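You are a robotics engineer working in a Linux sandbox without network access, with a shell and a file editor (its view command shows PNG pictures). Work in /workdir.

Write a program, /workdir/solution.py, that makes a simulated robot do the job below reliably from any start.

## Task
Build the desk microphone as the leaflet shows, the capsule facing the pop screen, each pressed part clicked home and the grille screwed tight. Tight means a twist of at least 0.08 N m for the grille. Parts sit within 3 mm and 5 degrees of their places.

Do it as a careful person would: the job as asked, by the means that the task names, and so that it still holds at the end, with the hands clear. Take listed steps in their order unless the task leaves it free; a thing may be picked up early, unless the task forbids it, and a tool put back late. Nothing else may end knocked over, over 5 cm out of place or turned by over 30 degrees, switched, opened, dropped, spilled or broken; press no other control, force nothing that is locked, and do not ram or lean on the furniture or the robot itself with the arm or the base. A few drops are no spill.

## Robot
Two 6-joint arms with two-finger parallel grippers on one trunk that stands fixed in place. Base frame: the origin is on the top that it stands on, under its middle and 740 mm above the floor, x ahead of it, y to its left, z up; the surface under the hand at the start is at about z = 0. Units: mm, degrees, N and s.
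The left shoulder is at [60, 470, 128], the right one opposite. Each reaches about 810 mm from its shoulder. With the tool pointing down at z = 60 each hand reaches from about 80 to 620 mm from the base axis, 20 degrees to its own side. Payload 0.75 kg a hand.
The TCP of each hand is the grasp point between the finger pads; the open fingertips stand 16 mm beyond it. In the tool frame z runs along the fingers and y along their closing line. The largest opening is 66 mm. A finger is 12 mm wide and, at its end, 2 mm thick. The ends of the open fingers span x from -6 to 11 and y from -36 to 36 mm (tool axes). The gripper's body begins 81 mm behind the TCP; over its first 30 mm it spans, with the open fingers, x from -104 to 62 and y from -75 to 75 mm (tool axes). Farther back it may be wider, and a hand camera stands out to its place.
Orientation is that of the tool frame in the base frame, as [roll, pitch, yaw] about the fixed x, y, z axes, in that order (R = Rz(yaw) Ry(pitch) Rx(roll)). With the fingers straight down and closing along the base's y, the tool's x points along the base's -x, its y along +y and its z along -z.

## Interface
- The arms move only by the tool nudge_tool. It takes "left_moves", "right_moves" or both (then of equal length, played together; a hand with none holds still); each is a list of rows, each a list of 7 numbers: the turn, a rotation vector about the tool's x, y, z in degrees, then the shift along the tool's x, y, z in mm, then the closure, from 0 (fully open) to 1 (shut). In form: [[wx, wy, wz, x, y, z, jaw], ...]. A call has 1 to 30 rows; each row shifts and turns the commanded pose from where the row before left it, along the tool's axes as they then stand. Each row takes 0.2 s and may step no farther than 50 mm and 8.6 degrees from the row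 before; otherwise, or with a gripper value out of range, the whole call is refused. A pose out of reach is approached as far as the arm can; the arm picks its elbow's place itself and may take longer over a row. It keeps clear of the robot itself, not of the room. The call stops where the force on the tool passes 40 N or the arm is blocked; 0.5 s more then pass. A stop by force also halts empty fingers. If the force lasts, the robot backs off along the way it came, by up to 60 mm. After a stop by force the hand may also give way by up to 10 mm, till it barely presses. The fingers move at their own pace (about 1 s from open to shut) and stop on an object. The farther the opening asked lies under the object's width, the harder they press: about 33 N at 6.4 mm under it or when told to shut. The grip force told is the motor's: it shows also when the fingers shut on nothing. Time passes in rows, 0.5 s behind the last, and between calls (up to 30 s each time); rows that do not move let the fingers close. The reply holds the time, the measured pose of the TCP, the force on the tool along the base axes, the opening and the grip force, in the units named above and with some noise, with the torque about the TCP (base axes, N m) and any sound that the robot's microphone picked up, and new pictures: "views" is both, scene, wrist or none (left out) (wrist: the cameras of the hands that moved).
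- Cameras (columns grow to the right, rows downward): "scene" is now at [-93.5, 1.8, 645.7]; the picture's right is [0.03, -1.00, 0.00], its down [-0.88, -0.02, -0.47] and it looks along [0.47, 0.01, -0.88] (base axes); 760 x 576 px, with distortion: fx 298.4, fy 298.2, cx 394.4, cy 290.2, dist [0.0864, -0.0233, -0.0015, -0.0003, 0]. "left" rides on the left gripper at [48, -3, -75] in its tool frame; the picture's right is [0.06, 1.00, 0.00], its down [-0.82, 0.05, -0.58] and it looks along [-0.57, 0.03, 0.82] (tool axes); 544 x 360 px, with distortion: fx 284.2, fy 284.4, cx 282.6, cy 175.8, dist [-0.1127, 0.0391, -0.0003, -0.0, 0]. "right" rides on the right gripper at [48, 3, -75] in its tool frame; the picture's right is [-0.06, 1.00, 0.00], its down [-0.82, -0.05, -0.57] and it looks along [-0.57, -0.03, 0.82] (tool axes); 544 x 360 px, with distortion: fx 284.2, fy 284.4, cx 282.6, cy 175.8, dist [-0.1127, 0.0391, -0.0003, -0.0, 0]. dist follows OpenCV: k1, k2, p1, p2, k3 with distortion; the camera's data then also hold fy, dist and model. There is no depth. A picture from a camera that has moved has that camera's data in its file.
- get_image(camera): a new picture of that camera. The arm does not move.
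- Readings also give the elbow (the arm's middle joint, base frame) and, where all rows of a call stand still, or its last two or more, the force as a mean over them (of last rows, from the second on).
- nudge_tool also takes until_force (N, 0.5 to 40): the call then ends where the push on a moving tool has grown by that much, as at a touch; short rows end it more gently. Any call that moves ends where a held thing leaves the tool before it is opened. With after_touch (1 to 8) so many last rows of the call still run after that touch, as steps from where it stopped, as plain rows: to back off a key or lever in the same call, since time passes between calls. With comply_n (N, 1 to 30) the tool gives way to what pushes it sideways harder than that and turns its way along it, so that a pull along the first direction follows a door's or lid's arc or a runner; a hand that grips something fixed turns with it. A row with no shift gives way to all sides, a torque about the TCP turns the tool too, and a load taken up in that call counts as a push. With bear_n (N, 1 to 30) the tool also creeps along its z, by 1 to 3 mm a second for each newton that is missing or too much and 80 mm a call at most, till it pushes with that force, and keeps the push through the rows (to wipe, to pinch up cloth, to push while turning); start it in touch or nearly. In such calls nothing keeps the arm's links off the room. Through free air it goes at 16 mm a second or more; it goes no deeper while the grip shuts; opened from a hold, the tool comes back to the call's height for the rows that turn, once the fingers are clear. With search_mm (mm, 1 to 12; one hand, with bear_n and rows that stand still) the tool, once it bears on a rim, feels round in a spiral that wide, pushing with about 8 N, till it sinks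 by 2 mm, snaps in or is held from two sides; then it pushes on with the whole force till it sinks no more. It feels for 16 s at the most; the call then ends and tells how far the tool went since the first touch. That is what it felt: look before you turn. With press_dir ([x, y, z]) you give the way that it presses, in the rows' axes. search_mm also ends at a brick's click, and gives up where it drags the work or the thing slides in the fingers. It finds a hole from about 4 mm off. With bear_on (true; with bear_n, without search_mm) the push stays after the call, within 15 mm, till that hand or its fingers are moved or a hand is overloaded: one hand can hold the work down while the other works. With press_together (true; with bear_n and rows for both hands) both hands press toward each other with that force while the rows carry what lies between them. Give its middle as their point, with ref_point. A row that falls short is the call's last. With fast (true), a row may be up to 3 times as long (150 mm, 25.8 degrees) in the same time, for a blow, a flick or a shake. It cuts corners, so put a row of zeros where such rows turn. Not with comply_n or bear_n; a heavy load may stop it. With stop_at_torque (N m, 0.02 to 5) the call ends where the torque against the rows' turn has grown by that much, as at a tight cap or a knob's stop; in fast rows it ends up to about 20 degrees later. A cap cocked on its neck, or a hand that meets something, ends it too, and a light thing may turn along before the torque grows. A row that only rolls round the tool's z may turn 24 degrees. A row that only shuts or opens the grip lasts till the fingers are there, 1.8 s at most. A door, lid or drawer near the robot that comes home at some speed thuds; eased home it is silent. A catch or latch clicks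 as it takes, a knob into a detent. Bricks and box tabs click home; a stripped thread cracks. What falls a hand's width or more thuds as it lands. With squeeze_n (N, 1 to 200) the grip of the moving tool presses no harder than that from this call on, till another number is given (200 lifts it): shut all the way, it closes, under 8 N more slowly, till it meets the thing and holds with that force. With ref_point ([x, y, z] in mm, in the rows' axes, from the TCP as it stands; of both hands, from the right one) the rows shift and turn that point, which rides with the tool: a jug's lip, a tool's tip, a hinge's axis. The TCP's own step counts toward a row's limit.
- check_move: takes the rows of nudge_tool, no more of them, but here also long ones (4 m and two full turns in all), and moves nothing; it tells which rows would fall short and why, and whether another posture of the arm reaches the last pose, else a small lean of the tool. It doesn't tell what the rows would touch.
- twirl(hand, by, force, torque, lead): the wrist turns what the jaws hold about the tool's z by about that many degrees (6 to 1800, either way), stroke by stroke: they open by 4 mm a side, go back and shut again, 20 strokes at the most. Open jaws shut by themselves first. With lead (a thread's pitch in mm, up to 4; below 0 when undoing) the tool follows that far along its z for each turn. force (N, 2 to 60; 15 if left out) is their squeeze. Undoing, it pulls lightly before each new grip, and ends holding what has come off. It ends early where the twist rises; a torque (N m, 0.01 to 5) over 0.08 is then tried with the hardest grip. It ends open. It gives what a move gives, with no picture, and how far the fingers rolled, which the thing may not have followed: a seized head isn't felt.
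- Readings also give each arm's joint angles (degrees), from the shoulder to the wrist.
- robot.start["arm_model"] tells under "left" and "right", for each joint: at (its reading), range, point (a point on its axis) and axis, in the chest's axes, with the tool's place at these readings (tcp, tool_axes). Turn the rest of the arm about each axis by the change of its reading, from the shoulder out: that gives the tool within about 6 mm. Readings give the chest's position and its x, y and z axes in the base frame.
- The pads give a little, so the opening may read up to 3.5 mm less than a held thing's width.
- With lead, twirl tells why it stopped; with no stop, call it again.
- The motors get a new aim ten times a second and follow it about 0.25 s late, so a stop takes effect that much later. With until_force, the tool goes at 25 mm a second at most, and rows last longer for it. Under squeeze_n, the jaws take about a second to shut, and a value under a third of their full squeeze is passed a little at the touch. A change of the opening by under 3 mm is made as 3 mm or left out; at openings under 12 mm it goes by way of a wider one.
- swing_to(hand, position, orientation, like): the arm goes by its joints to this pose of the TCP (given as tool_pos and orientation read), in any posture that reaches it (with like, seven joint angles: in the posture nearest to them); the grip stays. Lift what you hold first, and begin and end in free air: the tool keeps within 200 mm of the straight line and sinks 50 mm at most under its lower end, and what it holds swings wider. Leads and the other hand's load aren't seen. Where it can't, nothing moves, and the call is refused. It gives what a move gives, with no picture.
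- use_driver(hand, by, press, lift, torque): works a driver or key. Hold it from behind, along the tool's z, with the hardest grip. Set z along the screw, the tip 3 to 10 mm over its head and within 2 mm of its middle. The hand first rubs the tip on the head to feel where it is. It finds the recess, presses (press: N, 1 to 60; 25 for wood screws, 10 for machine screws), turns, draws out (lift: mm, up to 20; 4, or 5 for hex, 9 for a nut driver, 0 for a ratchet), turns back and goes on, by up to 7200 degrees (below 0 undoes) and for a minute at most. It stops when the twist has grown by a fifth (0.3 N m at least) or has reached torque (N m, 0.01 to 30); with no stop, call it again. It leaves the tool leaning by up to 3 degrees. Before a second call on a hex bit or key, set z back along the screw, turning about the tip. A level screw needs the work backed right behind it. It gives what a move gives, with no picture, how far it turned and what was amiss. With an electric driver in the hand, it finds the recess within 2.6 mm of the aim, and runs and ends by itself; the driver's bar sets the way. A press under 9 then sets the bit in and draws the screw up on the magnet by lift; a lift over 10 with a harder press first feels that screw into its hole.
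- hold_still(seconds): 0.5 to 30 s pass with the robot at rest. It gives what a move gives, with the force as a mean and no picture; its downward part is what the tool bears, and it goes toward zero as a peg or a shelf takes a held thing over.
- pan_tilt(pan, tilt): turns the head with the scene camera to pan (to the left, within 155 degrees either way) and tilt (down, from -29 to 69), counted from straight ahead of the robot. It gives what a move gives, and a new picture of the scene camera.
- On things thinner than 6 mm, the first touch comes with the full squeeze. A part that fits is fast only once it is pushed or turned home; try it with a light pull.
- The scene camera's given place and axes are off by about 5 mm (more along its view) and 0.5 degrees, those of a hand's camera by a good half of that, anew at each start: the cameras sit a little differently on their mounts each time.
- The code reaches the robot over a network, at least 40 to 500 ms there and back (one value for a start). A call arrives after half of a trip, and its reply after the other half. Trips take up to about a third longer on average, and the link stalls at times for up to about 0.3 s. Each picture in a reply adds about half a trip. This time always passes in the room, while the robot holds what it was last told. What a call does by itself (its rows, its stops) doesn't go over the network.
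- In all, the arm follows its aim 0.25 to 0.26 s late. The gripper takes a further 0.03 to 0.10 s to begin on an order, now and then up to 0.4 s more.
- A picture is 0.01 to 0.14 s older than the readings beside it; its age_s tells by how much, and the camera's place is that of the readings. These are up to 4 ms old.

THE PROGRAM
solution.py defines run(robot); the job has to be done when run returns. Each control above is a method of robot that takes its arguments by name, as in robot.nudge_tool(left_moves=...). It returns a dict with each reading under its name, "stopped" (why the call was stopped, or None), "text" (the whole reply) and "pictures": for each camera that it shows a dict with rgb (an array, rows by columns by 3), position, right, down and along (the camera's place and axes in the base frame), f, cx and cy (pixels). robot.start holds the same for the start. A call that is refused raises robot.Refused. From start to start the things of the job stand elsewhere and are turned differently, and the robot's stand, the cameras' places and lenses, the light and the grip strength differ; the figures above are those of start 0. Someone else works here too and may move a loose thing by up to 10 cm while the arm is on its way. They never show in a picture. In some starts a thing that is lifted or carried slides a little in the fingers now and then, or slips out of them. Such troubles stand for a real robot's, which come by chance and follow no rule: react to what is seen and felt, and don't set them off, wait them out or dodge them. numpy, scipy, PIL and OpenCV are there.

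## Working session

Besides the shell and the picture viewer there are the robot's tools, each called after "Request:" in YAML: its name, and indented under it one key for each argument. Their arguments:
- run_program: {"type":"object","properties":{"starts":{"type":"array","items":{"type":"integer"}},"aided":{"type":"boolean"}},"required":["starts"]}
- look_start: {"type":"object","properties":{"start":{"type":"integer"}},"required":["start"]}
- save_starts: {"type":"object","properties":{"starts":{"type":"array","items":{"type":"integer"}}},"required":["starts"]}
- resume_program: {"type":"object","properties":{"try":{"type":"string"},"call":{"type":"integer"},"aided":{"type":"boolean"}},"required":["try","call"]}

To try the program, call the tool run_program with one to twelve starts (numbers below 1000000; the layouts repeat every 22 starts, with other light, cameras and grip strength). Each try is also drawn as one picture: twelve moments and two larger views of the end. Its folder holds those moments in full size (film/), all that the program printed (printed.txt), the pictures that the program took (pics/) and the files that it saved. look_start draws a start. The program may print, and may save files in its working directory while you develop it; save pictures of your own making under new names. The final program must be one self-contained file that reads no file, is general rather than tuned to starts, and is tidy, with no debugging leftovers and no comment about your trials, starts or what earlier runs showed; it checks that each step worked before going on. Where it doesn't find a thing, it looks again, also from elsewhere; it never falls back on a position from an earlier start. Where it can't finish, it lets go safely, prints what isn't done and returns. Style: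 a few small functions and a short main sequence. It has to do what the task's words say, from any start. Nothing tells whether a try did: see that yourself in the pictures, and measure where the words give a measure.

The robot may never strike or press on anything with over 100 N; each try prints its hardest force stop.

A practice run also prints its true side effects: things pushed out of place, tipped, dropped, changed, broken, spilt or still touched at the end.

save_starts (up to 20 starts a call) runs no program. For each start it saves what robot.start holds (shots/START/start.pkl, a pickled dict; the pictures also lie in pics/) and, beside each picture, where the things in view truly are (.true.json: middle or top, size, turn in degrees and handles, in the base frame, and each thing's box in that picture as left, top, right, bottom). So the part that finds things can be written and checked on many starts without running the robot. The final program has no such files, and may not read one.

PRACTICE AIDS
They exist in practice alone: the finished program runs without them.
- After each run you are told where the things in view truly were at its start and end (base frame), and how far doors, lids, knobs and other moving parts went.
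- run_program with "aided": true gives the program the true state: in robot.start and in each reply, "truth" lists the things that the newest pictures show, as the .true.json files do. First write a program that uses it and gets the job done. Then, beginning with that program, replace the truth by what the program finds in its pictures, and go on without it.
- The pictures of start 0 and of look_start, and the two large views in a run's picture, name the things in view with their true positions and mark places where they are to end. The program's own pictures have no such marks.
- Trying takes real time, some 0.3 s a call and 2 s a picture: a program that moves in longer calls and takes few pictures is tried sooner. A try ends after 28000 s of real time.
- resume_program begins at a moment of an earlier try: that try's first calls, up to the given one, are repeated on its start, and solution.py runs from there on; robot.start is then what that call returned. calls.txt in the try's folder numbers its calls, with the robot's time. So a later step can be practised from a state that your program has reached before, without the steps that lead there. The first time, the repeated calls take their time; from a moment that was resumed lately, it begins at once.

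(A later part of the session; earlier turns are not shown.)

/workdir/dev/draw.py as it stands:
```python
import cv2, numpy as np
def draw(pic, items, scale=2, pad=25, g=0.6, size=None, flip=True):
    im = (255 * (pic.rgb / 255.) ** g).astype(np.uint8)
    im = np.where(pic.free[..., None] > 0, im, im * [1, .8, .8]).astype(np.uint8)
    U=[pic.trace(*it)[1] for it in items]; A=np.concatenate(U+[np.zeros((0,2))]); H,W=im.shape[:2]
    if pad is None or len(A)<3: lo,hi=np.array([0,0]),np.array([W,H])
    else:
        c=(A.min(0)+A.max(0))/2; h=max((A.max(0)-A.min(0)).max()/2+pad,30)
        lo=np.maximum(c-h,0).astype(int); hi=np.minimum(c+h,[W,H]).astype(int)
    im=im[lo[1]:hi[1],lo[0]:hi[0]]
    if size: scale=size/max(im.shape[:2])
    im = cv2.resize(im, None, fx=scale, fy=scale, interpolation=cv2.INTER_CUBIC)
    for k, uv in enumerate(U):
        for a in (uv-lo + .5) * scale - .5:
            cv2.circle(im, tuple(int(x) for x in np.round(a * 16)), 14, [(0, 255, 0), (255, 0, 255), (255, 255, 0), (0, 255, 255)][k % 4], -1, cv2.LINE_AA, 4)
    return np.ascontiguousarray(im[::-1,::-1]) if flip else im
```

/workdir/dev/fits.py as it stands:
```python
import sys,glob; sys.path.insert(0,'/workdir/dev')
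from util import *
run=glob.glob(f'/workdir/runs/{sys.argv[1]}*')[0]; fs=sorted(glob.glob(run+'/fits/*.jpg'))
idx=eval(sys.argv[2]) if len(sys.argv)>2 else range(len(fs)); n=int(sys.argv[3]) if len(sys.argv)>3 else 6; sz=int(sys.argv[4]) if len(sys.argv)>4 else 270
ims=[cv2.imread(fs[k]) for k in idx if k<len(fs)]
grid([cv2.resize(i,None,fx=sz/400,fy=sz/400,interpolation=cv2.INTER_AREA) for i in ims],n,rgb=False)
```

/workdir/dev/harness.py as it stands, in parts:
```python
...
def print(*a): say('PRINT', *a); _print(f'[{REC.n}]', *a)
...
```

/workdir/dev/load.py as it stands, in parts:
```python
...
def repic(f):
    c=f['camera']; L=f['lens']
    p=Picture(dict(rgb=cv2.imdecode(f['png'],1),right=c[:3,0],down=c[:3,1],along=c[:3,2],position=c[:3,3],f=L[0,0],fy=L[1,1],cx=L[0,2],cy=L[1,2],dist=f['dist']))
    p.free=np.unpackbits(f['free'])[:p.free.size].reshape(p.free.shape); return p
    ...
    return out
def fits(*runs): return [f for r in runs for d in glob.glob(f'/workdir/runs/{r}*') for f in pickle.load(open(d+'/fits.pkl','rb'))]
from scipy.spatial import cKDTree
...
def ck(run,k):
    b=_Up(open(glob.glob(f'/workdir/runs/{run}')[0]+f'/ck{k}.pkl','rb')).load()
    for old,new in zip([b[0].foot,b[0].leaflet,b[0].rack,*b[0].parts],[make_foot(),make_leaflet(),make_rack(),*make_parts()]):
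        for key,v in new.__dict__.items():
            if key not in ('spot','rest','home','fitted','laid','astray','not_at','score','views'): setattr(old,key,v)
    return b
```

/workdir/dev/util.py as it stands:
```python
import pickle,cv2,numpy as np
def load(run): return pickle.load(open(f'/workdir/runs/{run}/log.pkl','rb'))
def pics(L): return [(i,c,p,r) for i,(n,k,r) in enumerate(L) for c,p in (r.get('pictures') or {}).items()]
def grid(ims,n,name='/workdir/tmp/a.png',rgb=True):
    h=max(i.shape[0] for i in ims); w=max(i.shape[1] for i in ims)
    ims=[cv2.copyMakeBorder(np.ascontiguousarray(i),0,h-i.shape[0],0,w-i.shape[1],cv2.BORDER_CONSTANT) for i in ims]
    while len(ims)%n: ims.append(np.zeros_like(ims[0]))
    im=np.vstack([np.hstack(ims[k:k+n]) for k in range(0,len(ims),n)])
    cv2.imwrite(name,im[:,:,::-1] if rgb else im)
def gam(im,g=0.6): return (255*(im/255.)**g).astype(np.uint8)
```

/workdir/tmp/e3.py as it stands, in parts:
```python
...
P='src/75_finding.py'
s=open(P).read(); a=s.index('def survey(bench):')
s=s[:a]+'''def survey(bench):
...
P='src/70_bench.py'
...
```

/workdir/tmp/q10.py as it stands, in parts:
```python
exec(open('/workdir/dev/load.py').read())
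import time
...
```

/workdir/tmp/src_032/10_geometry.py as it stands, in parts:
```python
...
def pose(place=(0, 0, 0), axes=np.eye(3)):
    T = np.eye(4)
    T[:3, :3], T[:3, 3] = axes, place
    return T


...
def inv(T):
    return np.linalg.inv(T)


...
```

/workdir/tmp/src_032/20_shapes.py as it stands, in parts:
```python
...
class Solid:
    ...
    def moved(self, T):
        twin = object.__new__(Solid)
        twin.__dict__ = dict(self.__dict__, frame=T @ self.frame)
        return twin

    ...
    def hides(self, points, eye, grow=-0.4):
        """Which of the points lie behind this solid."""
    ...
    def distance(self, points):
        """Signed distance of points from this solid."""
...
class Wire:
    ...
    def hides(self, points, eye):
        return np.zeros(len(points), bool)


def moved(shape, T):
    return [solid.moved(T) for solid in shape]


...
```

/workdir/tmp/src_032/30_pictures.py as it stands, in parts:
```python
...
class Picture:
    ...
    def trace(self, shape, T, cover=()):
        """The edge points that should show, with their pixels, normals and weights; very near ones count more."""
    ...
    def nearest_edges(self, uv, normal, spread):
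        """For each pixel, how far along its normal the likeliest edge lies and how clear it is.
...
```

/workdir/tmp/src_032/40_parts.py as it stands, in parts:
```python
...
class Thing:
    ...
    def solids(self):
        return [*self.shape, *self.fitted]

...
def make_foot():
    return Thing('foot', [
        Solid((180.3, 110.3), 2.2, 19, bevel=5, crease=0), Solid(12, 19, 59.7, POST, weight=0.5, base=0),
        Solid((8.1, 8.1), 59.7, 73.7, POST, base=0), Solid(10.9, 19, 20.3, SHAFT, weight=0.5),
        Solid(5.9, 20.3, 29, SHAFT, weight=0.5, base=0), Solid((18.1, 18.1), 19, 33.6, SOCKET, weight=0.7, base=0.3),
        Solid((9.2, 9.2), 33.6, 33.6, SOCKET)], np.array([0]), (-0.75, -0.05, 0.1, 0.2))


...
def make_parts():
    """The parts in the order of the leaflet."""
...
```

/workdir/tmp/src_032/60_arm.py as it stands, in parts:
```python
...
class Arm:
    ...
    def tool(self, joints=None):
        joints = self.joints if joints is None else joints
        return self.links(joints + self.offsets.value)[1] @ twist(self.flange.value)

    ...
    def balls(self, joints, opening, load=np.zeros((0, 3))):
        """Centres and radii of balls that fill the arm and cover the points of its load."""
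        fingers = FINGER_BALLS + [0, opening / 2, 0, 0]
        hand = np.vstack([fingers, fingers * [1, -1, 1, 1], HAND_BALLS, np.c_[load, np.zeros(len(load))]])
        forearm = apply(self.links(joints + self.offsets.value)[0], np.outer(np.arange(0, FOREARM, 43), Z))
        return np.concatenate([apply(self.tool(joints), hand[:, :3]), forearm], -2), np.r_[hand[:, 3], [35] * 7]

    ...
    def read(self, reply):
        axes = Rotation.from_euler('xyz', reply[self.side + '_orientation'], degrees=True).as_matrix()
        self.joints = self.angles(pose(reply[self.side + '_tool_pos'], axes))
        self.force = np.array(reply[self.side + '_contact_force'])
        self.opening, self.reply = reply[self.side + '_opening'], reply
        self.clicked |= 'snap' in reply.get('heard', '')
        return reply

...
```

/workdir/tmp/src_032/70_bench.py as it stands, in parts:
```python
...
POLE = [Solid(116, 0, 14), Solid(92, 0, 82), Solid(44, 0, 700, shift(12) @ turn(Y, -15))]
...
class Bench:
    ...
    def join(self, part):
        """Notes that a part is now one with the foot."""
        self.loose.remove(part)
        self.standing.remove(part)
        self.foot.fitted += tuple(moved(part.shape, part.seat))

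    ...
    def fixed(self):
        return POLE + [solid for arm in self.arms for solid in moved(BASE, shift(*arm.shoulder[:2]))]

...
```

View /workdir/tmp/a.png

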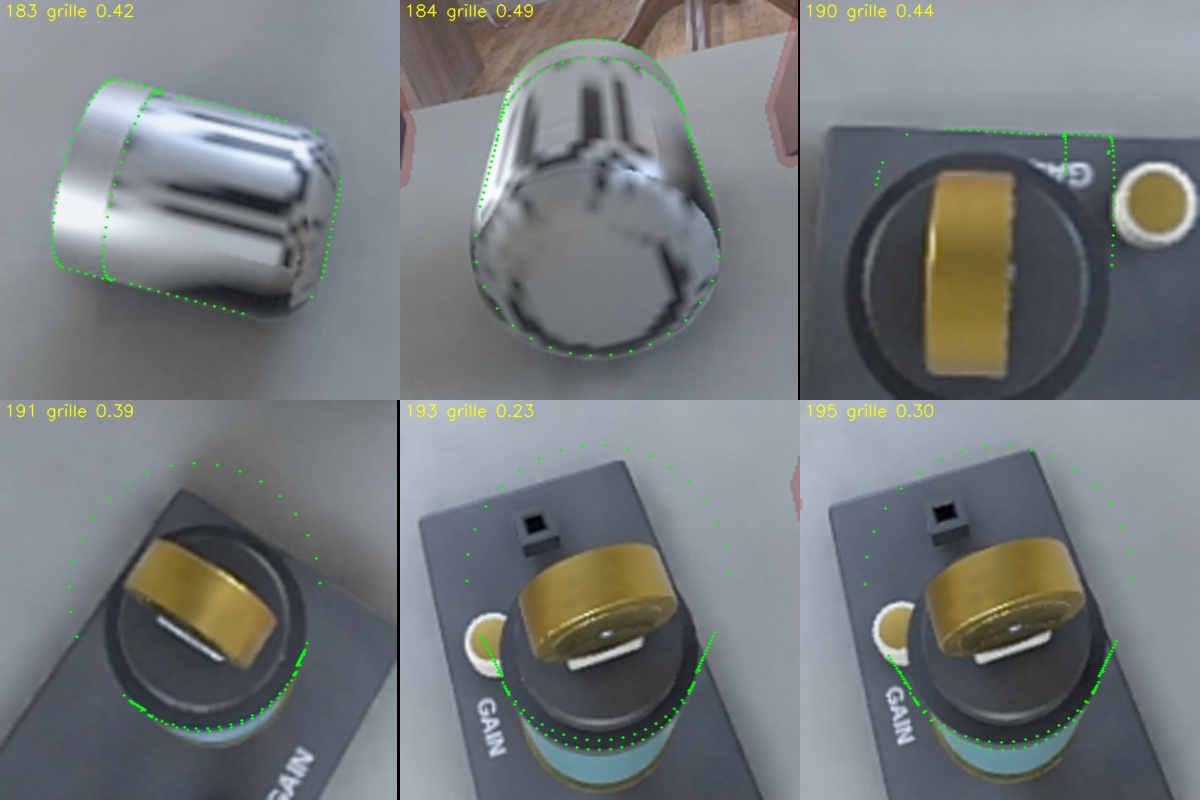

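```bash
cd /workdir && cat > tmp/s1.py <<'EOF'
exec(open('/workdir/dev/load.py').read())
import collections
names=[p.name for p in make_parts()]
def through(pic, foot, T, part, grow=-1.5):
    p, uv, normal, w = pic.trace(foot, T)
    hid = np.any([s.hides(p, inv(T)[:3,3], grow) for s in part],0)
    if hid.sum()<2: return 0,0
    off, clear = pic.nearest_edges(uv[hid], normal[hid], 1.2)
    ww = w[hid]*clear/(1+(off/0.72)**2)**2
    return ww.sum()/(w[hid].sum()+10), w[hid].sum()
R=collections.defaultdict(list)
for d in sorted(glob.glob('/workdir/runs/032_*')):
    F=pickle.load(open(d+'/fits.pkl','rb'))
    for i,(a,b) in enumerate(zip(F,F[1:])):
        if a['name']=='foot' and a['fn']=='look' and b['fn']=='look' and b['n']==a['n'] and b['name'] in names:
            k=names.index(b['name']); P=make_parts(); foot=make_foot().shape+[s for p in P[:k] for s in moved(p.shape,p.seat)]
            pic=repic(a); T=a['out'][1]
            R[k,'there'].append((*through(pic,foot,T,moved(P[k].shape,inv(T)@b['out'][1])),d[-2:],i))
            if k<10:
                foot=foot+moved(P[k].shape,inv(T)@b['out'][1])
                R[k+1,'absent'].append((*through(pic,foot,T,moved(P[k+1].shape,P[k+1].seat)),d[-2:],i))
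for key in sorted(R): print(names[key[0]],key[1],' '.join(f'{q:.2f}/{w:.0f}' for q,w,_,_ in sorted(R[key])))
EOF
python3 tmp/s1.py
```

```text
gain knob there 0.02/17 0.02/26 0.03/26 0.03/26 0.04/26 0.04/26 0.06/25 0.06/25 0.07/26 0.10/27 0.10/26 0.11/26
stem tube absent 0.00/0 0.00/0 0.00/0 0.05/1 0.05/9 0.16/5 0.18/2 0.19/8 0.23/4 0.24/4 0.29/6 0.40/8
stem tube there 0.00/0 0.00/3 0.00/3 0.00/4 0.00/4 0.01/4 0.02/3 0.02/3 0.02/7 0.02/3 0.02/4 0.03/3
rubber damper absent 0.46/65 0.46/66 0.48/67 0.49/66 0.51/63 0.54/56 0.54/64 0.56/54 0.56/65 0.60/66 0.61/66 0.64/32
rubber damper there 0.01/50 0.02/50 0.02/65 0.02/26 0.02/48 0.02/58 0.03/56 0.03/51 0.04/66 0.04/50 0.04/50 0.05/53
bottom cup absent 0.48/150 0.49/135 0.50/141 0.52/147 0.52/150 0.57/148 0.57/155 0.58/149 0.58/143 0.64/155 0.66/143 0.67/155
bottom cup there 0.04/136 0.05/139 0.06/134 0.06/137 0.06/134 0.06/141 0.07/135 0.07/148 0.07/141 0.07/135 0.08/140 0.10/143
circuit board absent 0.38/52 0.57/54 0.60/60 0.61/56 0.62/58 0.62/60 0.63/92 0.64/54 0.66/110 0.66/56 0.67/55 0.68/38
circuit board there 0.04/73 0.05/53 0.08/61 0.09/73 0.10/76 0.10/78 0.11/55 0.13/53 0.13/76 0.18/56 0.19/50 0.23/68
brass band absent 0.41/30 0.42/28 0.43/28 0.43/21 0.46/29 0.46/30 0.47/29 0.47/27 0.50/28 0.51/28 0.57/27 0.61/29
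brass band there 0.03/20 0.05/20 0.06/16 0.06/19 0.06/31 0.07/31 0.07/15 0.08/17 0.08/14 0.09/18 0.10/16 0.12/14
body sleeve absent 0.50/130 0.50/99 0.50/181 0.51/91 0.52/93 0.52/134 0.52/138 0.53/126 0.56/110 0.59/134 0.60/144 0.63/102
body sleeve there 0.02/112 0.03/114 0.05/139 0.05/88 0.06/154 0.06/110 0.07/152 0.07/89 0.08/52 0.08/149 0.08/69 0.11/135
capsule deck absent 0.51/255 0.54/283 0.55/241 0.56/269 0.60/210 0.62/234 0.62/279 0.64/142 0.66/166 0.69/159 0.69/157 0.73/166
capsule deck there 0.04/230 0.04/255 0.04/313 0.04/312 0.05/298 0.05/283 0.05/312 0.06/315 0.06/198 0.06/285 0.06/223 0.07/290 0.07/251 0.07/274 0.08/206 0.09/180 0.11/252
capsule absent 0.45/91 0.48/92 0.48/92 0.49/133 0.49/88 0.50/96 0.52/112 0.53/91 0.55/130 0.58/88 0.59/113 0.60/96 0.63/92 0.64/92 0.65/94 0.67/95 0.70/96
capsule there 0.08/135 0.08/71 0.09/58 0.11/70 0.14/57 0.14/97 0.14/70 0.18/58 0.23/75 0.23/97 0.23/111 0.26/75
grille absent 0.54/150 0.54/153 0.55/152 0.59/149 0.60/149 0.60/149 0.61/145 0.62/157 0.62/156 0.62/150 0.63/193 0.63/151
grille there 0.06/230 0.07/136 0.08/140 0.08/138 0.09/157 0.09/228 0.09/238 0.10/157 0.10/230 0.10/245 0.10/154 0.10/153 0.10/129 0.10/135 0.11/159 0.11/230 0.11/250 0.11/240 0.11/159 0.11/227 0.11/125 0.11/263 0.11/134 0.11/238 0.12/232 0.12/259 0.12/130 0.12/136 0.12/135 0.12/149 0.13/137 0.14/251 0.16/153 0.53/237 0.54/262
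pop screen absent 0.00/0 0.00/0 0.00/0 0.00/0 0.00/0 0.00/0 0.00/0 0.00/0 0.00/0 0.00/0 0.00/0 0.00/0 0.00/0 0.00/0 0.00/0 0.00/0 0.00/0 0.00/0 0.00/0 0.14/22 0.19/24 0.22/21 0.22/23 0.23/18 0.25/22 0.25/24 0.26/23 0.26/24 0.27/22 0.28/24 0.29/24 0.30/22 0.49/56 0.52/60 0.62/56
pop screen there 0.01/243 0.03/21 0.03/20 0.04/41 0.05/22 0.06/19 0.06/43 0.06/18 0.07/105 0.07/20 0.08/22 0.09/23
```

```bash
cd /workdir && sed -n '/==== 10/,$p' runs/032_start59/dev.txt | cut -c1-170 | sed -n '1,150p' | grep -v "settle off\|prior \[ *[0-9.]* *[0-9.]* *[0-9.]* *[0-9.]* *[0-9.]* *[0-9.]*\] xx" | sed 's/prior.*//' | head -110
```

```text
[634 1088] ==== 10 pop screen
[634 1088]  LOCATE pop screen
[637 1095]    head 0 69
[637 1095]   survey foot:0.43/5 leaflet:0.50/18 rack:0.56/4 screen:0.71/4
[637 1095]  INSPECT pop screen
[641 1099]     search pop screen 0.63 at [ 263. -318.    6.] lean 0 miss 4
[641 1099]     placed pop screen [ 263. -318.    6.] lean 0 miss 4
[641 1099]   fit176 look pop screen q=0.77 d [ 0.05 -0.01  0.01  0.01 -0.09  0.08] 
[643 1099]   plan 8.7 right w7 tip None tilt 65 65 [ 10.  22. 114.  34. 101.  27.] [53. 44. 71. 66. 81. 69.] to [232.  53.  97.]
[643 1099]  PICK pop screen
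[646 1107]   fit177 look pop screen q=0.66 d [ 0.   -0.04  0.02 -0.84 -1.56  0.17] 
[650 1113]     grip 0 -> 5.8 32.2
[651 1114]   fit178 check_hold pop screen q=0.53 d [-0.41  0.03  0.51  0.32 -0.24 -0.16] 
[651 1114]   fit179 check_hold pop screen q=0.62 d [-0.02 -0.1   0.11  1.02  1.25  0.44] 
[653 1116]   fit180 <genexpr> rack q=0.68 d [-0.48 -1.2  -0.66 -2.15  0.27  0.07] 
[653 1116]   fit181 <genexpr> rack q=0.16 d [-0.05  0.02 -0.39 -1.4  -0.03 -0.02] 
[653 1116]  FIT_ON pop screen
[656 1124]   fit182 check_hold pop screen q=0.57 d [ 0.03  0.06  0.02 -0.04  0.16 -0.  ] 
[656 1124]   fit183 check_hold pop screen q=0.62 d [ 0.05  0.22  0.11 -0.14  0.48  0.4 ] 
[656 1124]   fit184 look foot q=0.47 d [-0.02  0.03 -0.24  0.12  0.38 -0.  ] 
[659 1128]   fit185 check_hold pop screen q=0.59 d [ 0.01  0.   -0.01 -0.02 -0.01  0.01] 
[659 1128]   fit186 check_hold pop screen q=0.59 d [-0.    0.04 -0.05 -0.08 -0.02  0.04] 
[659 1128]   fit187 look foot q=0.40 d [-0.01 -0.01 -0.03  0.05 -0.02 -0.07] 
[661 1134]     press 15.6
[662 1135]       press off [ 1.18  0.28 15.45] rot [-0.2 -0.  -0.1] F [10.3  1.4  6.4] op 5.8
[663 1136]       press off [ 1.54  0.21 14.16] rot [-0.4  0.1  0.1] F [14.   1.8 13. ] op 5.8
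[664 1136]       press off [ 1.74  0.21 14.16] rot [-0.4  0.1  0.1] F [11.   0.4 12.4] op 5.8
[668 1140]   fit188 check_hold pop screen q=0.60 d [-0.26  0.07 -0.01 -0.12 -0.31  0.  ] 
[668 1140]   fit189 check_hold pop screen q=0.60 d [-0.29  0.08 -0.1  -0.12 -0.34  0.06] 
[668 1140]   fit190 look foot q=0.37 d [-0.01 -0.01 -0.01  0.03 -0.05 -0.05] 
[670 1142]   fit191 check_hold pop screen q=0.59 d [-0.02  0.02 -0.   -0.03 -0.03  0.02] 
[670 1142]   fit192 check_hold pop screen q=0.60 d [-0.04  0.06 -0.04 -0.09 -0.04  0.1 ] 
[670 1142]   fit193 look foot q=0.33 d [-0.   -0.01  0.01  0.04 -0.13 -0.04] 
[675 1155]     press 20.9
[676 1155]       press off [ 0.44  0.34 19.46] rot [-0.1 -0.  -0.1] F [ 9.5 -3.1  6.9] op 5.8
[677 1156]       press off [ 0.71  0.71 18.56] rot [-0.3 -0.  -0. ] F [10.2 -1.9  8.1] op 5.8
[678 1157]       press off [ 0.69  0.76 18.27] rot [-0.4  0.1  0. ] F [10.4 -1.4  7.9] op 5.8
[679 1158]       press off [ 1.19  0.07 14.42] rot [-0.4 -0.1  0.2] F [10.9 -0.1 11.6] op 5.8
[680 1159]       press off [ 1.5   0.28 14.32] rot [-0.6 -0.1  0.2] F [11.8 -3.9 11. ] op 5.8
[681 1159]       press off [ 1.06  0.48 13.15] rot [-0.8  0.1  0.5] F [12.7 -0.6 12.4] op 5.8
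[682 1160]       press off [ 1.09  0.49 13.06] rot [-0.9  0.2  0.6] F [12.  -2.7 13.5] op 5.8
[686 1164]   fit194 check_hold pop screen q=0.52 d [-1.09  0.25  0.   -0.27 -1.11  0.05] 
[686 1164]   fit195 check_hold pop screen q=0.55 d [-1.02 -0.05 -0.35  0.3  -0.89  0.15] 
[686 1164]   fit196 check_hold pop screen q=0.54 d [-1.48  0.33  0.27 -0.47 -1.93  0.24] 
[686 1164]   fit197 check_hold pop screen q=0.40 d [ -6.94   6.78   4.24 -15.21 -19.31  13.17] 
[686 1164]   fit198 check_hold pop screen q=0.39 d [ 1.04 -1.61 -0.07  3.08  3.12 -2.4 ] 
[686 1164]   fit199 look foot q=0.34 d [-0.   -0.    0.04  0.03 -0.22 -0.01] 
[688 1168]   fit200 check_hold pop screen q=0.57 d [ 0.    0.07 -0.02 -0.    0.05 -0.06] 
[688 1168]   fit201 check_hold pop screen q=0.59 d [ 0.06  0.05 -0.16  0.14  0.28  0.09] 
[688 1168]   fit202 look foot q=0.24 d [ 0.   -0.    0.02  0.06 -0.06 -0.01] 
[689 1171]     press 23.3
[690 1172]       press off [ 0.17  0.06 22.99] rot [-0.1  0.   0.1] F [ 9.1 -3.   5.1] op 5.8
[691 1172]       press off [ 0.23 -0.61 20.77] rot [-0.3 -0.1  0.6] F [ 9.5 -0.1  6.4] op 5.8
[692 1173]       press off [ 0.29 -0.76 20.57] rot [-0.3 -0.1  0.6] F [9.9 0.8 7.6] op 5.8
[693 1174]       press off [-0.01 -2.53 17.21] rot [-0.2 -0.4  0.9] F [10.5  0.7  6.3] op 5.8
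[694 1175]       press off [ 1.21 -1.78 16.3 ] rot [-0.3 -0.4  0.3] F [10.  -2.3  7.6] op 5.8
[695 1176]       press off [ 1.17 -1.73 15.  ] rot [-0.2 -0.4  0.3] F [ 8.4 -3.4  9.9] op 5.8
[696 1177]       press off [ 0.84 -1.5  14.93] rot [-0.3 -0.1  0.4] F [11.4  0.2 13.3] op 5.8
[700 1180]   fit203 check_hold pop screen q=0.47 d [ 0.42  0.04 -0.05  0.02  0.46 -0.15] 
[700 1180]   fit204 check_hold pop screen q=0.55 d [ 0.13  0.39 -0.03 -0.71 -0.37 -0.21] 
[700 1180]   fit205 check_hold pop screen q=0.55 d [ 0.12  0.44 -0.19 -0.77 -0.33 -0.09] 
[700 1180]   fit206 check_hold pop screen q=0.43 d [ -4.67   4.9    3.19 -11.54 -15.28  12.12] 
[700 1180]   fit207 check_hold pop screen q=0.41 d [-1.38  0.89 -1.22 -1.   -1.91  0.77] 
[700 1180]   fit208 look foot q=0.29 d [-0.01 -0.01 -0.01  0.01 -0.2  -0.04] 
[702 1184]   fit209 check_hold pop screen q=0.54 d [-0.01  0.04 -0.02 -0.04 -0.03 -0.01] 
[702 1184]   fit210 check_hold pop screen q=0.55 d [-0.03  0.12 -0.1  -0.15 -0.01  0.1 ] 
[702 1184]   fit211 check_hold pop screen q=0.54 d [-0.03  0.16 -0.19 -0.19  0.01  0.17] 
[702 1184]   fit212 check_hold pop screen q=0.37 d [ -4.66   5.02   3.36 -11.44 -14.21  12.95] 
[702 1184]   fit213 check_hold pop screen q=0.41 d [ 1.8  -1.02 -0.88  2.01  3.52 -2.42] 
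[702 1184]   fit214 look foot q=0.29 d [-0.01 -0.01  0.03  0.08 -0.16 -0.05] 
[704 1191]     press 23.4
[705 1191]       press off [ 0.32  0.21 23.04] rot [-0.1 -0.   0. ] F [ 9.  -4.4  6.3] op 5.8
[706 1192]       press off [ 1.    0.34 19.62] rot [-0.3 -0.1  0.5] F [10.  -3.3  8.1] op 5.8
[707 1193]       press off [ 0.58 -0.22 15.41] rot [-0.1 -0.   1. ] F [ 9.1 -4.2  7.5] op 5.8
[708 1194]       press off [ 0.53  0.78 14.15] rot [-0.1  0.3  0.9] F [10.1 -5.2 10.1] op 5.8
[709 1195]       press off [ 0.95  0.88 13.96] rot [-0.2  0.4  0.9] F [11.2 -4.2 12. ] op 5.8
[710 1195]       press off [ 1.53 -1.7   7.66] rot [-0.2 -0.1  1.6] F [13.1 -0.4 12.9] op 5.8
[711 1196]       press off [ 2.   -0.98  7.81] rot [-0.4  0.2  1.5] F [10.4 -7.2  9.2] op 5.8
[712 1197]       press off [ 2.14 -0.96  7.73] rot [-0.4  0.3  1.6] F [ 9.1 -7.4 14.6] op 5.8
[716 1200]   fit215 check_hold pop screen q=0.52 d [-1.47  0.43 -0.01 -0.52 -1.57 -0.  ] 
[716 1200]   fit216 check_hold pop screen q=0.62 d [-1.53  0.35 -0.05 -0.38 -1.7   0.06] 
[716 1200]   fit217 check_hold pop screen q=0.58 d [-2.39  0.39  1.08 -0.28 -2.95  0.44] 
[716 1200]   fit218 check_hold pop screen q=0.38 d [ -6.77   5.87   3.75 -12.63 -16.64  13.58] 
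[716 1200]   fit219 check_hold pop screen q=0.35 d [ -9.22  10.68  -3.47 -16.37 -16.26   0.97] 
[716 1200]   fit220 look foot q=0.35 d [-0.01 -0.01 -0.03  0.03 -0.04 -0.07] 
[718 1205]   fit221 check_hold pop screen q=0.57 d [-0.51  0.26  0.01 -0.3  -0.56  0.  ] 
[718 1205]   fit222 check_hold pop screen q=0.56 d [-1.02  0.54  0.44 -0.46 -0.83  0.92] 
[718 1205]   fit223 look foot q=0.27 d [ 0.    0.01 -0.   -0.01  0.04  0.04] 
[720 1211]     press 15.8
[721 1211]       press off [ 0.11  0.01 15.76] rot [-0.1 -0.   0. ] F [10. -5.  8.] op 5.8
[722 1212]       press off [ 0.32 -0.9  15.23] rot [ 0.  -0.2  0.4] F [ 7.2 -4.7  8.8] op 5.8
[723 1213]       press off [ 0.47 -0.86 15.23] rot [-0.  -0.2  0.3] F [ 7.2 -5.1 11.4] op 5.8
[724 1214]       press off [ 0.87 -1.06 15.02] rot [-0.  -0.2  0.3] F [11.9  1.9 15.3] op 5.8
[729 1218]   fit224 check_hold pop screen q=0.53 d [-0.79  0.19 -0.02 -0.33 -0.96  0.13] 
[729 1218]   fit225 check_hold pop screen q=0.58 d [-1.42  0.39  0.29 -0.34 -1.45  1.08] 
[729 1218]   fit226 check_hold pop screen q=0.57 d [-1.22  0.27  0.39 -0.35 -1.52  0.52] 
[729 1218]   fit227 check_hold pop screen q=0.32 d [ -5.86   4.38   3.44 -10.1  -15.25  12.76] 
[729 1218]   fit228 check_hold pop screen q=0.56 d [ -1.45   0.47   0.56  -0.38  -1.35 -12.71] 
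[729 1218]   fit229 look foot q=0.28 d [ 0.    0.   -0.   -0.04 -0.05  0.02] 
[731 1222]   fit230 check_hold pop screen q=0.51 d [-0.01  0.19  0.03 -0.17 -0.08 -0.02] 
[731 1222]   fit231 check_hold pop screen q=0.59 d [-0.11  0.38  0.18 -0.45 -0.21  0.16] 
[731 1222]   fit232 look foot q=0.21 d [-0.   -0.    0.01 -0.01 -0.06 -0.  ] 
[734 1230]     press 20.8
[735 1230]       press off [-0.12 -0.34 18.73] rot [ 0.  -0.   0.1] F [10.3 -2.1  7.6] op 5.8
[736 1231]       press off [-0.56 -0.2  16.43] rot [0.1 0.1 0.1] F [10.  -3.3  8.7] op 5.8
[737 1232]       press off [-0.6   0.15 16.25] rot [0.  0.2 0. ] F [10.4 -3.8 10.4] op 5.8
[738 1233]       press off [-0.48  0.05 15.55] rot [0.  0.2 0.1] F [11.1 -1.5 13.9] op 5.8
[739 1234]       press off [-0.37  0.05 15.34] rot [-0.1  0.2  0.2] F [11.2 -3.  15.3] op 5.8
[743 1237]   fit233 check_hold pop screen q=0.55 d [-0.26  0.26 -0.04 -0.31 -0.38 -0.16] 
[743 1237]   fit234 check_hold pop screen q=0.61 d [-0.79  0.63  0.25 -0.66 -0.71  0.75] 
```

```bash
cd /workdir && sed -n '/==== 10/,$p' runs/032_start59/dev.txt | cut -c1-170 | grep "settle off\|  press [0-9]\|SOUND\|PRINT\|plan" | head -50; python3 dev/fits.py 032_start59 "[184,187,190,185,188,194,202,214,232]" 3 400
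```

```text
[643 1099]   plan 8.7 right w7 tip None tilt 65 65 [ 10.  22. 114.  34. 101.  27.] [53. 44. 71. 66. 81. 69.] to [232.  53.  97.]
[648 1111]       settle off [ 0.66 -0.62  0.81] rot [ 0.2 -0.1 -0.2] F [ 3.8  0.8 -1.5] op 23.3
[660 1132]       settle off [ 3.2   1.27 -1.48] rot [-0.3 -0.  -0.4] F [ 5.3 -0.7  3.9] op 5.8
[661 1134]       settle off [-0.24 -1.79 -1.35] rot [-0.2  0.3  1.1] F [11.   2.5  5.6] op 5.8
[661 1134]     press 15.6
[671 1146]       settle off [ 1.84 -0.14  0.36] rot [ 0.2 -0.5 -1.1] F [ 6.9 -2.7  2.6] op 5.8
[672 1148]       settle off [ 2.44 -0.32  1.03] rot [-0.4  0.   0.6] F [10.4 -4.   3.5] op 5.8
[673 1150]       settle off [-0.06 -0.    3.65] rot [-0.5  0.1  0.6] F [ 9.1 -1.2  5.4] op 5.8
[674 1152]       settle off [ 0.72 -0.7   2.78] rot [-0.1  0.4  0.6] F [ 7.2 -4.9  7.4] op 5.8
[675 1155]       settle off [ 0.22 -0.02  3.87] rot [ 0.2  0.3 -0. ] F [ 8.9 -4.3  7.1] op 5.8
[675 1155]     press 20.9
[689 1171]       settle off [ 3.12 -1.28  6.29] rot [-0.5 -0.3  0.2] F [10.3 -1.8  5.9] op 5.8
[689 1171]     press 23.3
[703 1188]       settle off [ 1.28 -0.79  5.81] rot [-0.1  0.1  0.3] F [ 8.5 -3.2  3.3] op 5.8
[704 1191]       settle off [2.07 0.62 6.44] rot [-0.4  0.3 -0.2] F [ 9.4 -4.8  7.4] op 5.8
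[704 1191]     press 23.4
[719 1208]       settle off [ 0.6  -0.41  3.28] rot [ 0.1 -0.2 -0.5] F [ 8.7 -4.2  4. ] op 5.8
[720 1211]       settle off [1.25 1.14 4.99] rot [-0.7  0.5 -0.2] F [10.6 -2.1  8.2] op 5.8
[720 1211]     press 15.8
[732 1225]       settle off [ 2.    0.97 11.71] rot [-0.9  0.3  0.3] F [ 9.4 -3.4  6.6] op 5.8
[733 1228]       settle off [0.49 1.2  8.54] rot [-0.3 -0.1 -0.4] F [ 8.8 -2.9  7.5] op 5.8
[734 1230]       settle off [2.78 1.92 3.85] rot [-0.9  0.1 -0.2] F [10.4 -2.   7.9] op 5.8
[734 1230]     press 20.8
[746 1245]       settle off [3.55 0.13 4.17] rot [-0.5 -0.   0.6] F [ 9.9 -0.1  4.4] op 5.8
[747 1247]       settle off [-2.07 -0.64  1.79] rot [-0.4  0.3  1.3] F [11.4  4.5  6.8] op 5.8
[747 1247]     press 18.8
[762 1264]       settle off [2.81 1.46 8.06] rot [-0.1  0.3 -0.7] F [ 6.7 -6.   3.2] op 5.8
[763 1267]       settle off [0.58 0.12 4.61] rot [-0.5  0.8  1.5] F [13.6 -1.1 10.5] op 5.8
[763 1267]     press 14.9
[774 1276]   plan 30.9 right w5.8 tip None tilt 58 58 [55. 41. 66. 58. 83. 77.] [55. 42. 69. 59. 80. 73.] to [231.  54.  96.]
[774 1276] PRINT Trying again: the pop screen does not go onto its seat.
[779 1289]   plan 1.2 right w5.8 tip None tilt 3 58 [ -2. -14.  89.   3. 105.  -2.] [55. 42. 69. 59. 80. 73.] to [231.  54.  96.]
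[788 1310]       settle off [0.18 1.28 1.68] rot [-0.   0.2  0. ] F [0.1 0.4 0.6] op 5.8
[789 1313]       settle off [ 0.52 -0.42 -1.68] rot [-0.1  0.  -0.1] F [0.5 0.5 0.4] op 5.8
[790 1315]       settle off [-0.92 -0.61 -1.57] rot [0.1 0.1 0.1] F [-0.1  0.1  0.8] op 5.8
[791 1317]       settle off [-0.51  0.53  0.34] rot [-0.   0.   0.1] F [0.8 1.4 0.9] op 5.8
[792 1319]       settle off [ 0.55  0.79 -0.07] rot [-0.1 -0.1  0.1] F [ 0.4 -0.1  1.2] op 5.8
[793 1321]       settle off [-0.37  0.46  0.65] rot [-0.   0.1 -0. ] F [-0.2  0.8  0.6] op 5.8
[794 1324]       settle off [-1.82 -1.77 -0.81] rot [ 0.1 -0.1  0.1] F [1.3 2.4 0.8] op 5.8
[795 1326]       settle off [1.1  0.53 1.25] rot [ 0.1  0.  -0.1] F [1.3 0.7 0.8] op 5.8
[795 1326]     press 18.2
[805 1334]    SOUND snap
```

View /workdir/tmp/a.png

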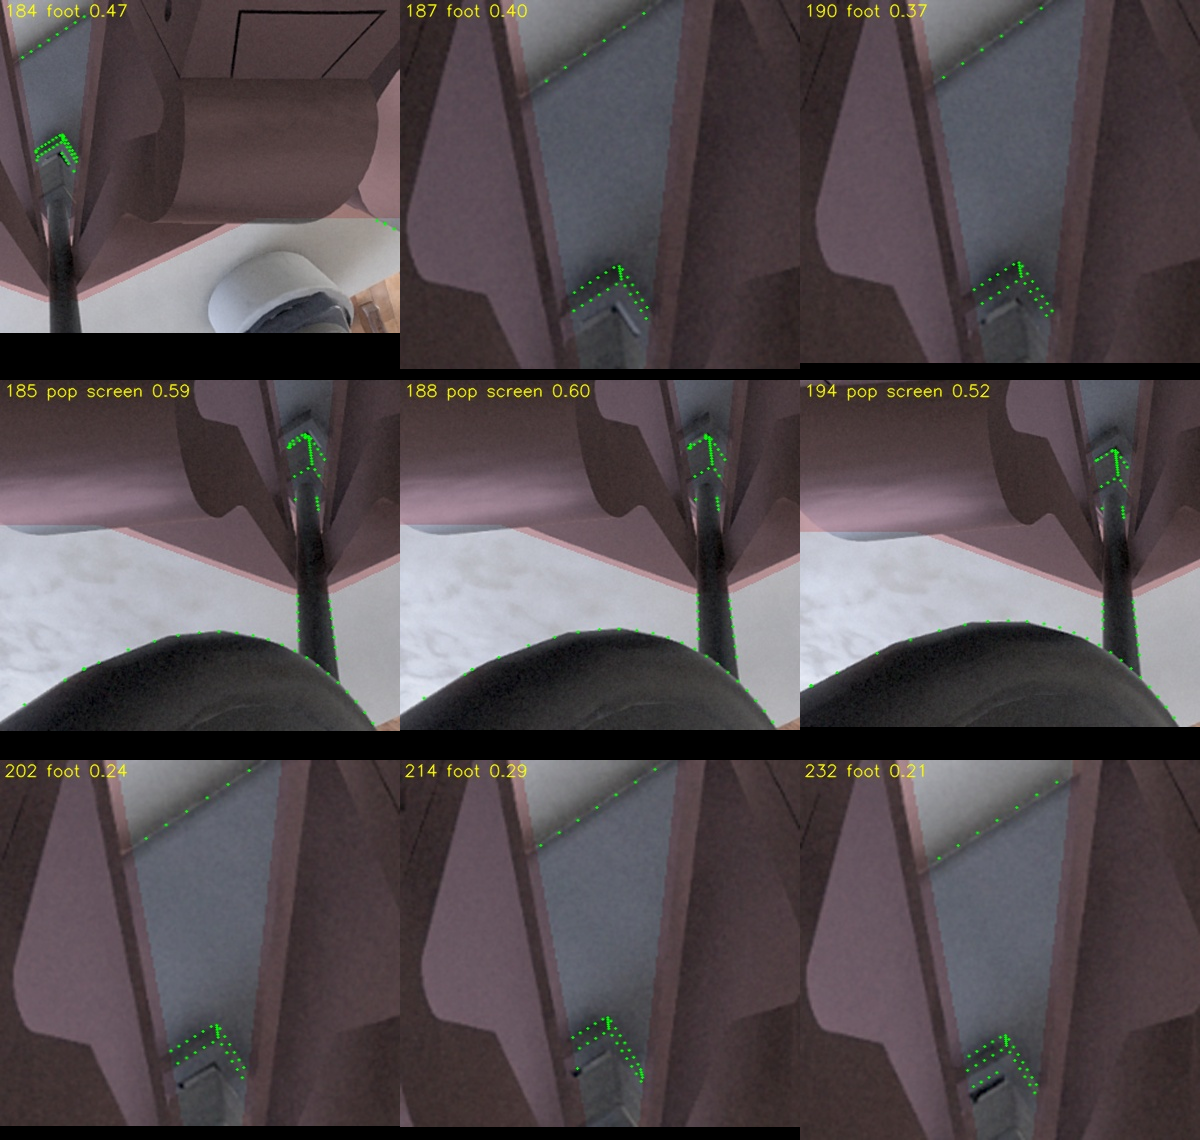

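```bash
cd /workdir && cat > tmp/s2.py <<'EOF'
exec(open('/workdir/dev/load.py').read())
run=sys.argv[1]; k=int(sys.argv[2]); calls=eval(sys.argv[3]); side=sys.argv[4]
b,_,n,t=ck(run,k); C=pickle.load(open(f'/workdir/runs/{run}/calls.pkl','rb'))
arm=b.arms[side=='right']
for c in calls:
    r=C[c-1][2]
    if side+'_tool_pos' not in r: continue
    arm.read(r)
    cen,rad=arm.balls(arm.joints,arm.opening)
    out=[]
    for name,sol in [('pole',POLE),('base',b.fixed()[3:]),*[(t.name,[s for s in moved(t.solids(),t.pose()) if not s.mark]) for t in b.standing if t is not b.parts[k]]]:
        D=np.array([s.distance(cen)-rad for s in sol]); i,j=np.unravel_index(D.argmin(),D.shape)
        if D.min()<40: out.append(f'{name}[{i}] ball{j} {D.min():.0f}')
    z=cen[:,2]-rad
    print(c,arm.joints.round(),arm.tool()[:3,3].round(),'F',arm.force,r[side+'_moment'],'table',z.argmin(),z.min().round(),out)
EOF
python3 tmp/s2.py 032_start59 10 "[656,657,658,660,661,662,671,673,675,688,689,703,732,733,773,785,788,790,795,800,805]" right
```

```text
656 [53. 41. 67. 64. 84. 75.] [238.  52. 136.] F [0.6 0.9 0.3] [-0.04, 0.02, 0.12] table 22 72.0 ['foot[22] ball14 16']
657 [53. 41. 70. 66. 82. 73.] [235.  53. 126.] F [7.  1.  3.9] [-0.36, 0.25, 0.62] table 22 58.0 ['foot[21] ball14 11']
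658 [53. 42. 70. 66. 82. 72.] [235.  54. 118.] F [ 2.3 -3.8  3.9] [-0.25, 0.25, 0.46] table 22 50.0 ['foot[21] ball14 11', 'leaflet[0] ball22 39']
660 [53. 42. 70. 66. 82. 71.] [235.  55. 112.] F [ 5.3 -0.7  3.9] [-0.29, 0.2, 0.51] table 22 45.0 ['foot[21] ball14 11', 'leaflet[0] ball22 36']
661 [53. 42. 71. 66. 82. 72.] [233.  53. 112.] F [11.   2.5  5.6] [-0.59, 0.45, 0.95] table 22 44.0 ['foot[21] ball14 10', 'leaflet[0] ball22 39']
662 [53. 42. 71. 66. 81. 72.] [234.  53. 112.] F [10.3  1.4  6.4] [-0.65, 0.48, 1.03] table 22 44.0 ['foot[21] ball14 10', 'leaflet[0] ball22 38']
671 [53. 42. 70. 65. 82. 71.] [232.  53. 114.] F [ 6.9 -2.7  2.6] [0.02, 0.33, 0.76] table 22 49.0 ['foot[21] ball14 10', 'leaflet[0] ball22 38']
673 [53. 41. 71. 66. 81. 72.] [232.  54. 117.] F [ 9.1 -1.2  5.4] [-0.46, 0.4, 0.89] table 22 50.0 ['foot[21] ball14 8']
675 [53. 42. 70. 66. 82. 72.] [232.  54. 117.] F [ 8.9 -4.3  7.1] [-0.5, 0.39, 0.94] table 22 50.0 ['foot[21] ball14 10']
688 [54. 42. 70. 64. 81. 71.] [231.  54. 109.] F [ 6.2  0.1 -4.9] [0.39, 0.31, 0.49] table 22 46.0 ['foot[16] ball14 8', 'leaflet[0] ball22 38']
689 [53. 41. 70. 64. 81. 73.] [235.  53. 120.] F [10.3 -1.8  5.9] [-0.38, 0.38, 0.87] table 22 57.0 ['foot[21] ball14 10']
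703 [53. 41. 70. 64. 82. 73.] [232.  53. 120.] F [ 8.5 -3.2  3.3] [-0.08, 0.34, 0.73] table 22 56.0 ['foot[21] ball14 8']
732 [54. 39. 70. 62. 80. 75.] [232.  53. 126.] F [ 9.4 -3.4  6.6] [-0.42, 0.43, 0.87] table 22 70.0 ['foot[22] ball14 5']
733 [54. 40. 70. 61. 80. 74.] [230.  54. 123.] F [ 8.8 -2.9  7.5] [-0.52, 0.43, 0.9] table 22 68.0 ['foot[22] ball14 4']
785 [54. 43. 66. 64. 85. 74.] [229.  56. 130.] F [0.7 1.  0.9] [-0.04, 0.04, 0.05] table 22 64.0 ['foot[22] ball14 11']
788 [54. 44. 66. 64. 85. 73.] [231.  56. 117.] F [0.1 0.4 0.6] [-0.01, 0.05, 0.05] table 22 51.0 ['foot[21] ball14 12', 'leaflet[0] ball22 38']
790 [54. 44. 67. 64. 84. 72.] [230.  54. 114.] F [-0.1  0.1  0.8] [0.03, 0.07, 0.05] table 22 48.0 ['foot[21] ball14 11', 'leaflet[0] ball22 37']
795 [53. 44. 66. 64. 85. 73.] [232.  55. 117.] F [1.3 0.7 0.8] [-0.02, 0.04, 0.07] table 22 51.0 ['foot[21] ball14 13', 'leaflet[0] ball22 37']
800 [53. 45. 67. 64. 84. 71.] [232.  54. 103.] F [ 0.5 -1.1  1.6] [-0.19, 0.02, 0.12] table 22 38.0 ['foot[16] ball14 13', 'leaflet[0] ball22 31']
805 [53. 45. 67. 64. 84. 71.] [231.  54. 100.] F [-3.2 -4.  16.8] [0.06, 0.02, -0.04] table 22 34.0 ['foot[16] ball14 13', 'leaflet[0] ball22 30']
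```

```bash
cd /workdir && ls runs/032_start59/film; sed -n '655,665p;785,792p' runs/032_start59/calls.txt | cut -c1-200
```

```text
00_0s.png
01_51s.png
02_100s.png
03_160s.png
04_248s.png
05_362s.png
06_539s.png
07_645s.png
08_763s.png
09_959s.png
10_1152s.png
11_1352s.png
655 1123.1 s nudge_tool
656 1123.9 s nudge_tool
657 1126.5 s nudge_tool
658 1127.7 s nudge_tool
659 1128.5 s nudge_tool
660 1131.7 s nudge_tool
661 1133.9 s nudge_tool
662 1134.7 s nudge_tool
663 1135.5 s nudge_tool
664 1136.3 s nudge_tool
665 1137.1 s nudge_tool
785 1305.1 s nudge_tool
786 1306.3 s nudge_tool
787 1307.1 s nudge_tool
788 1310.4 s nudge_tool
789 1312.6 s nudge_tool
790 1314.8 s nudge_tool
791 1317.0 s nudge_tool
792 1319.2 s nudge_tool
```

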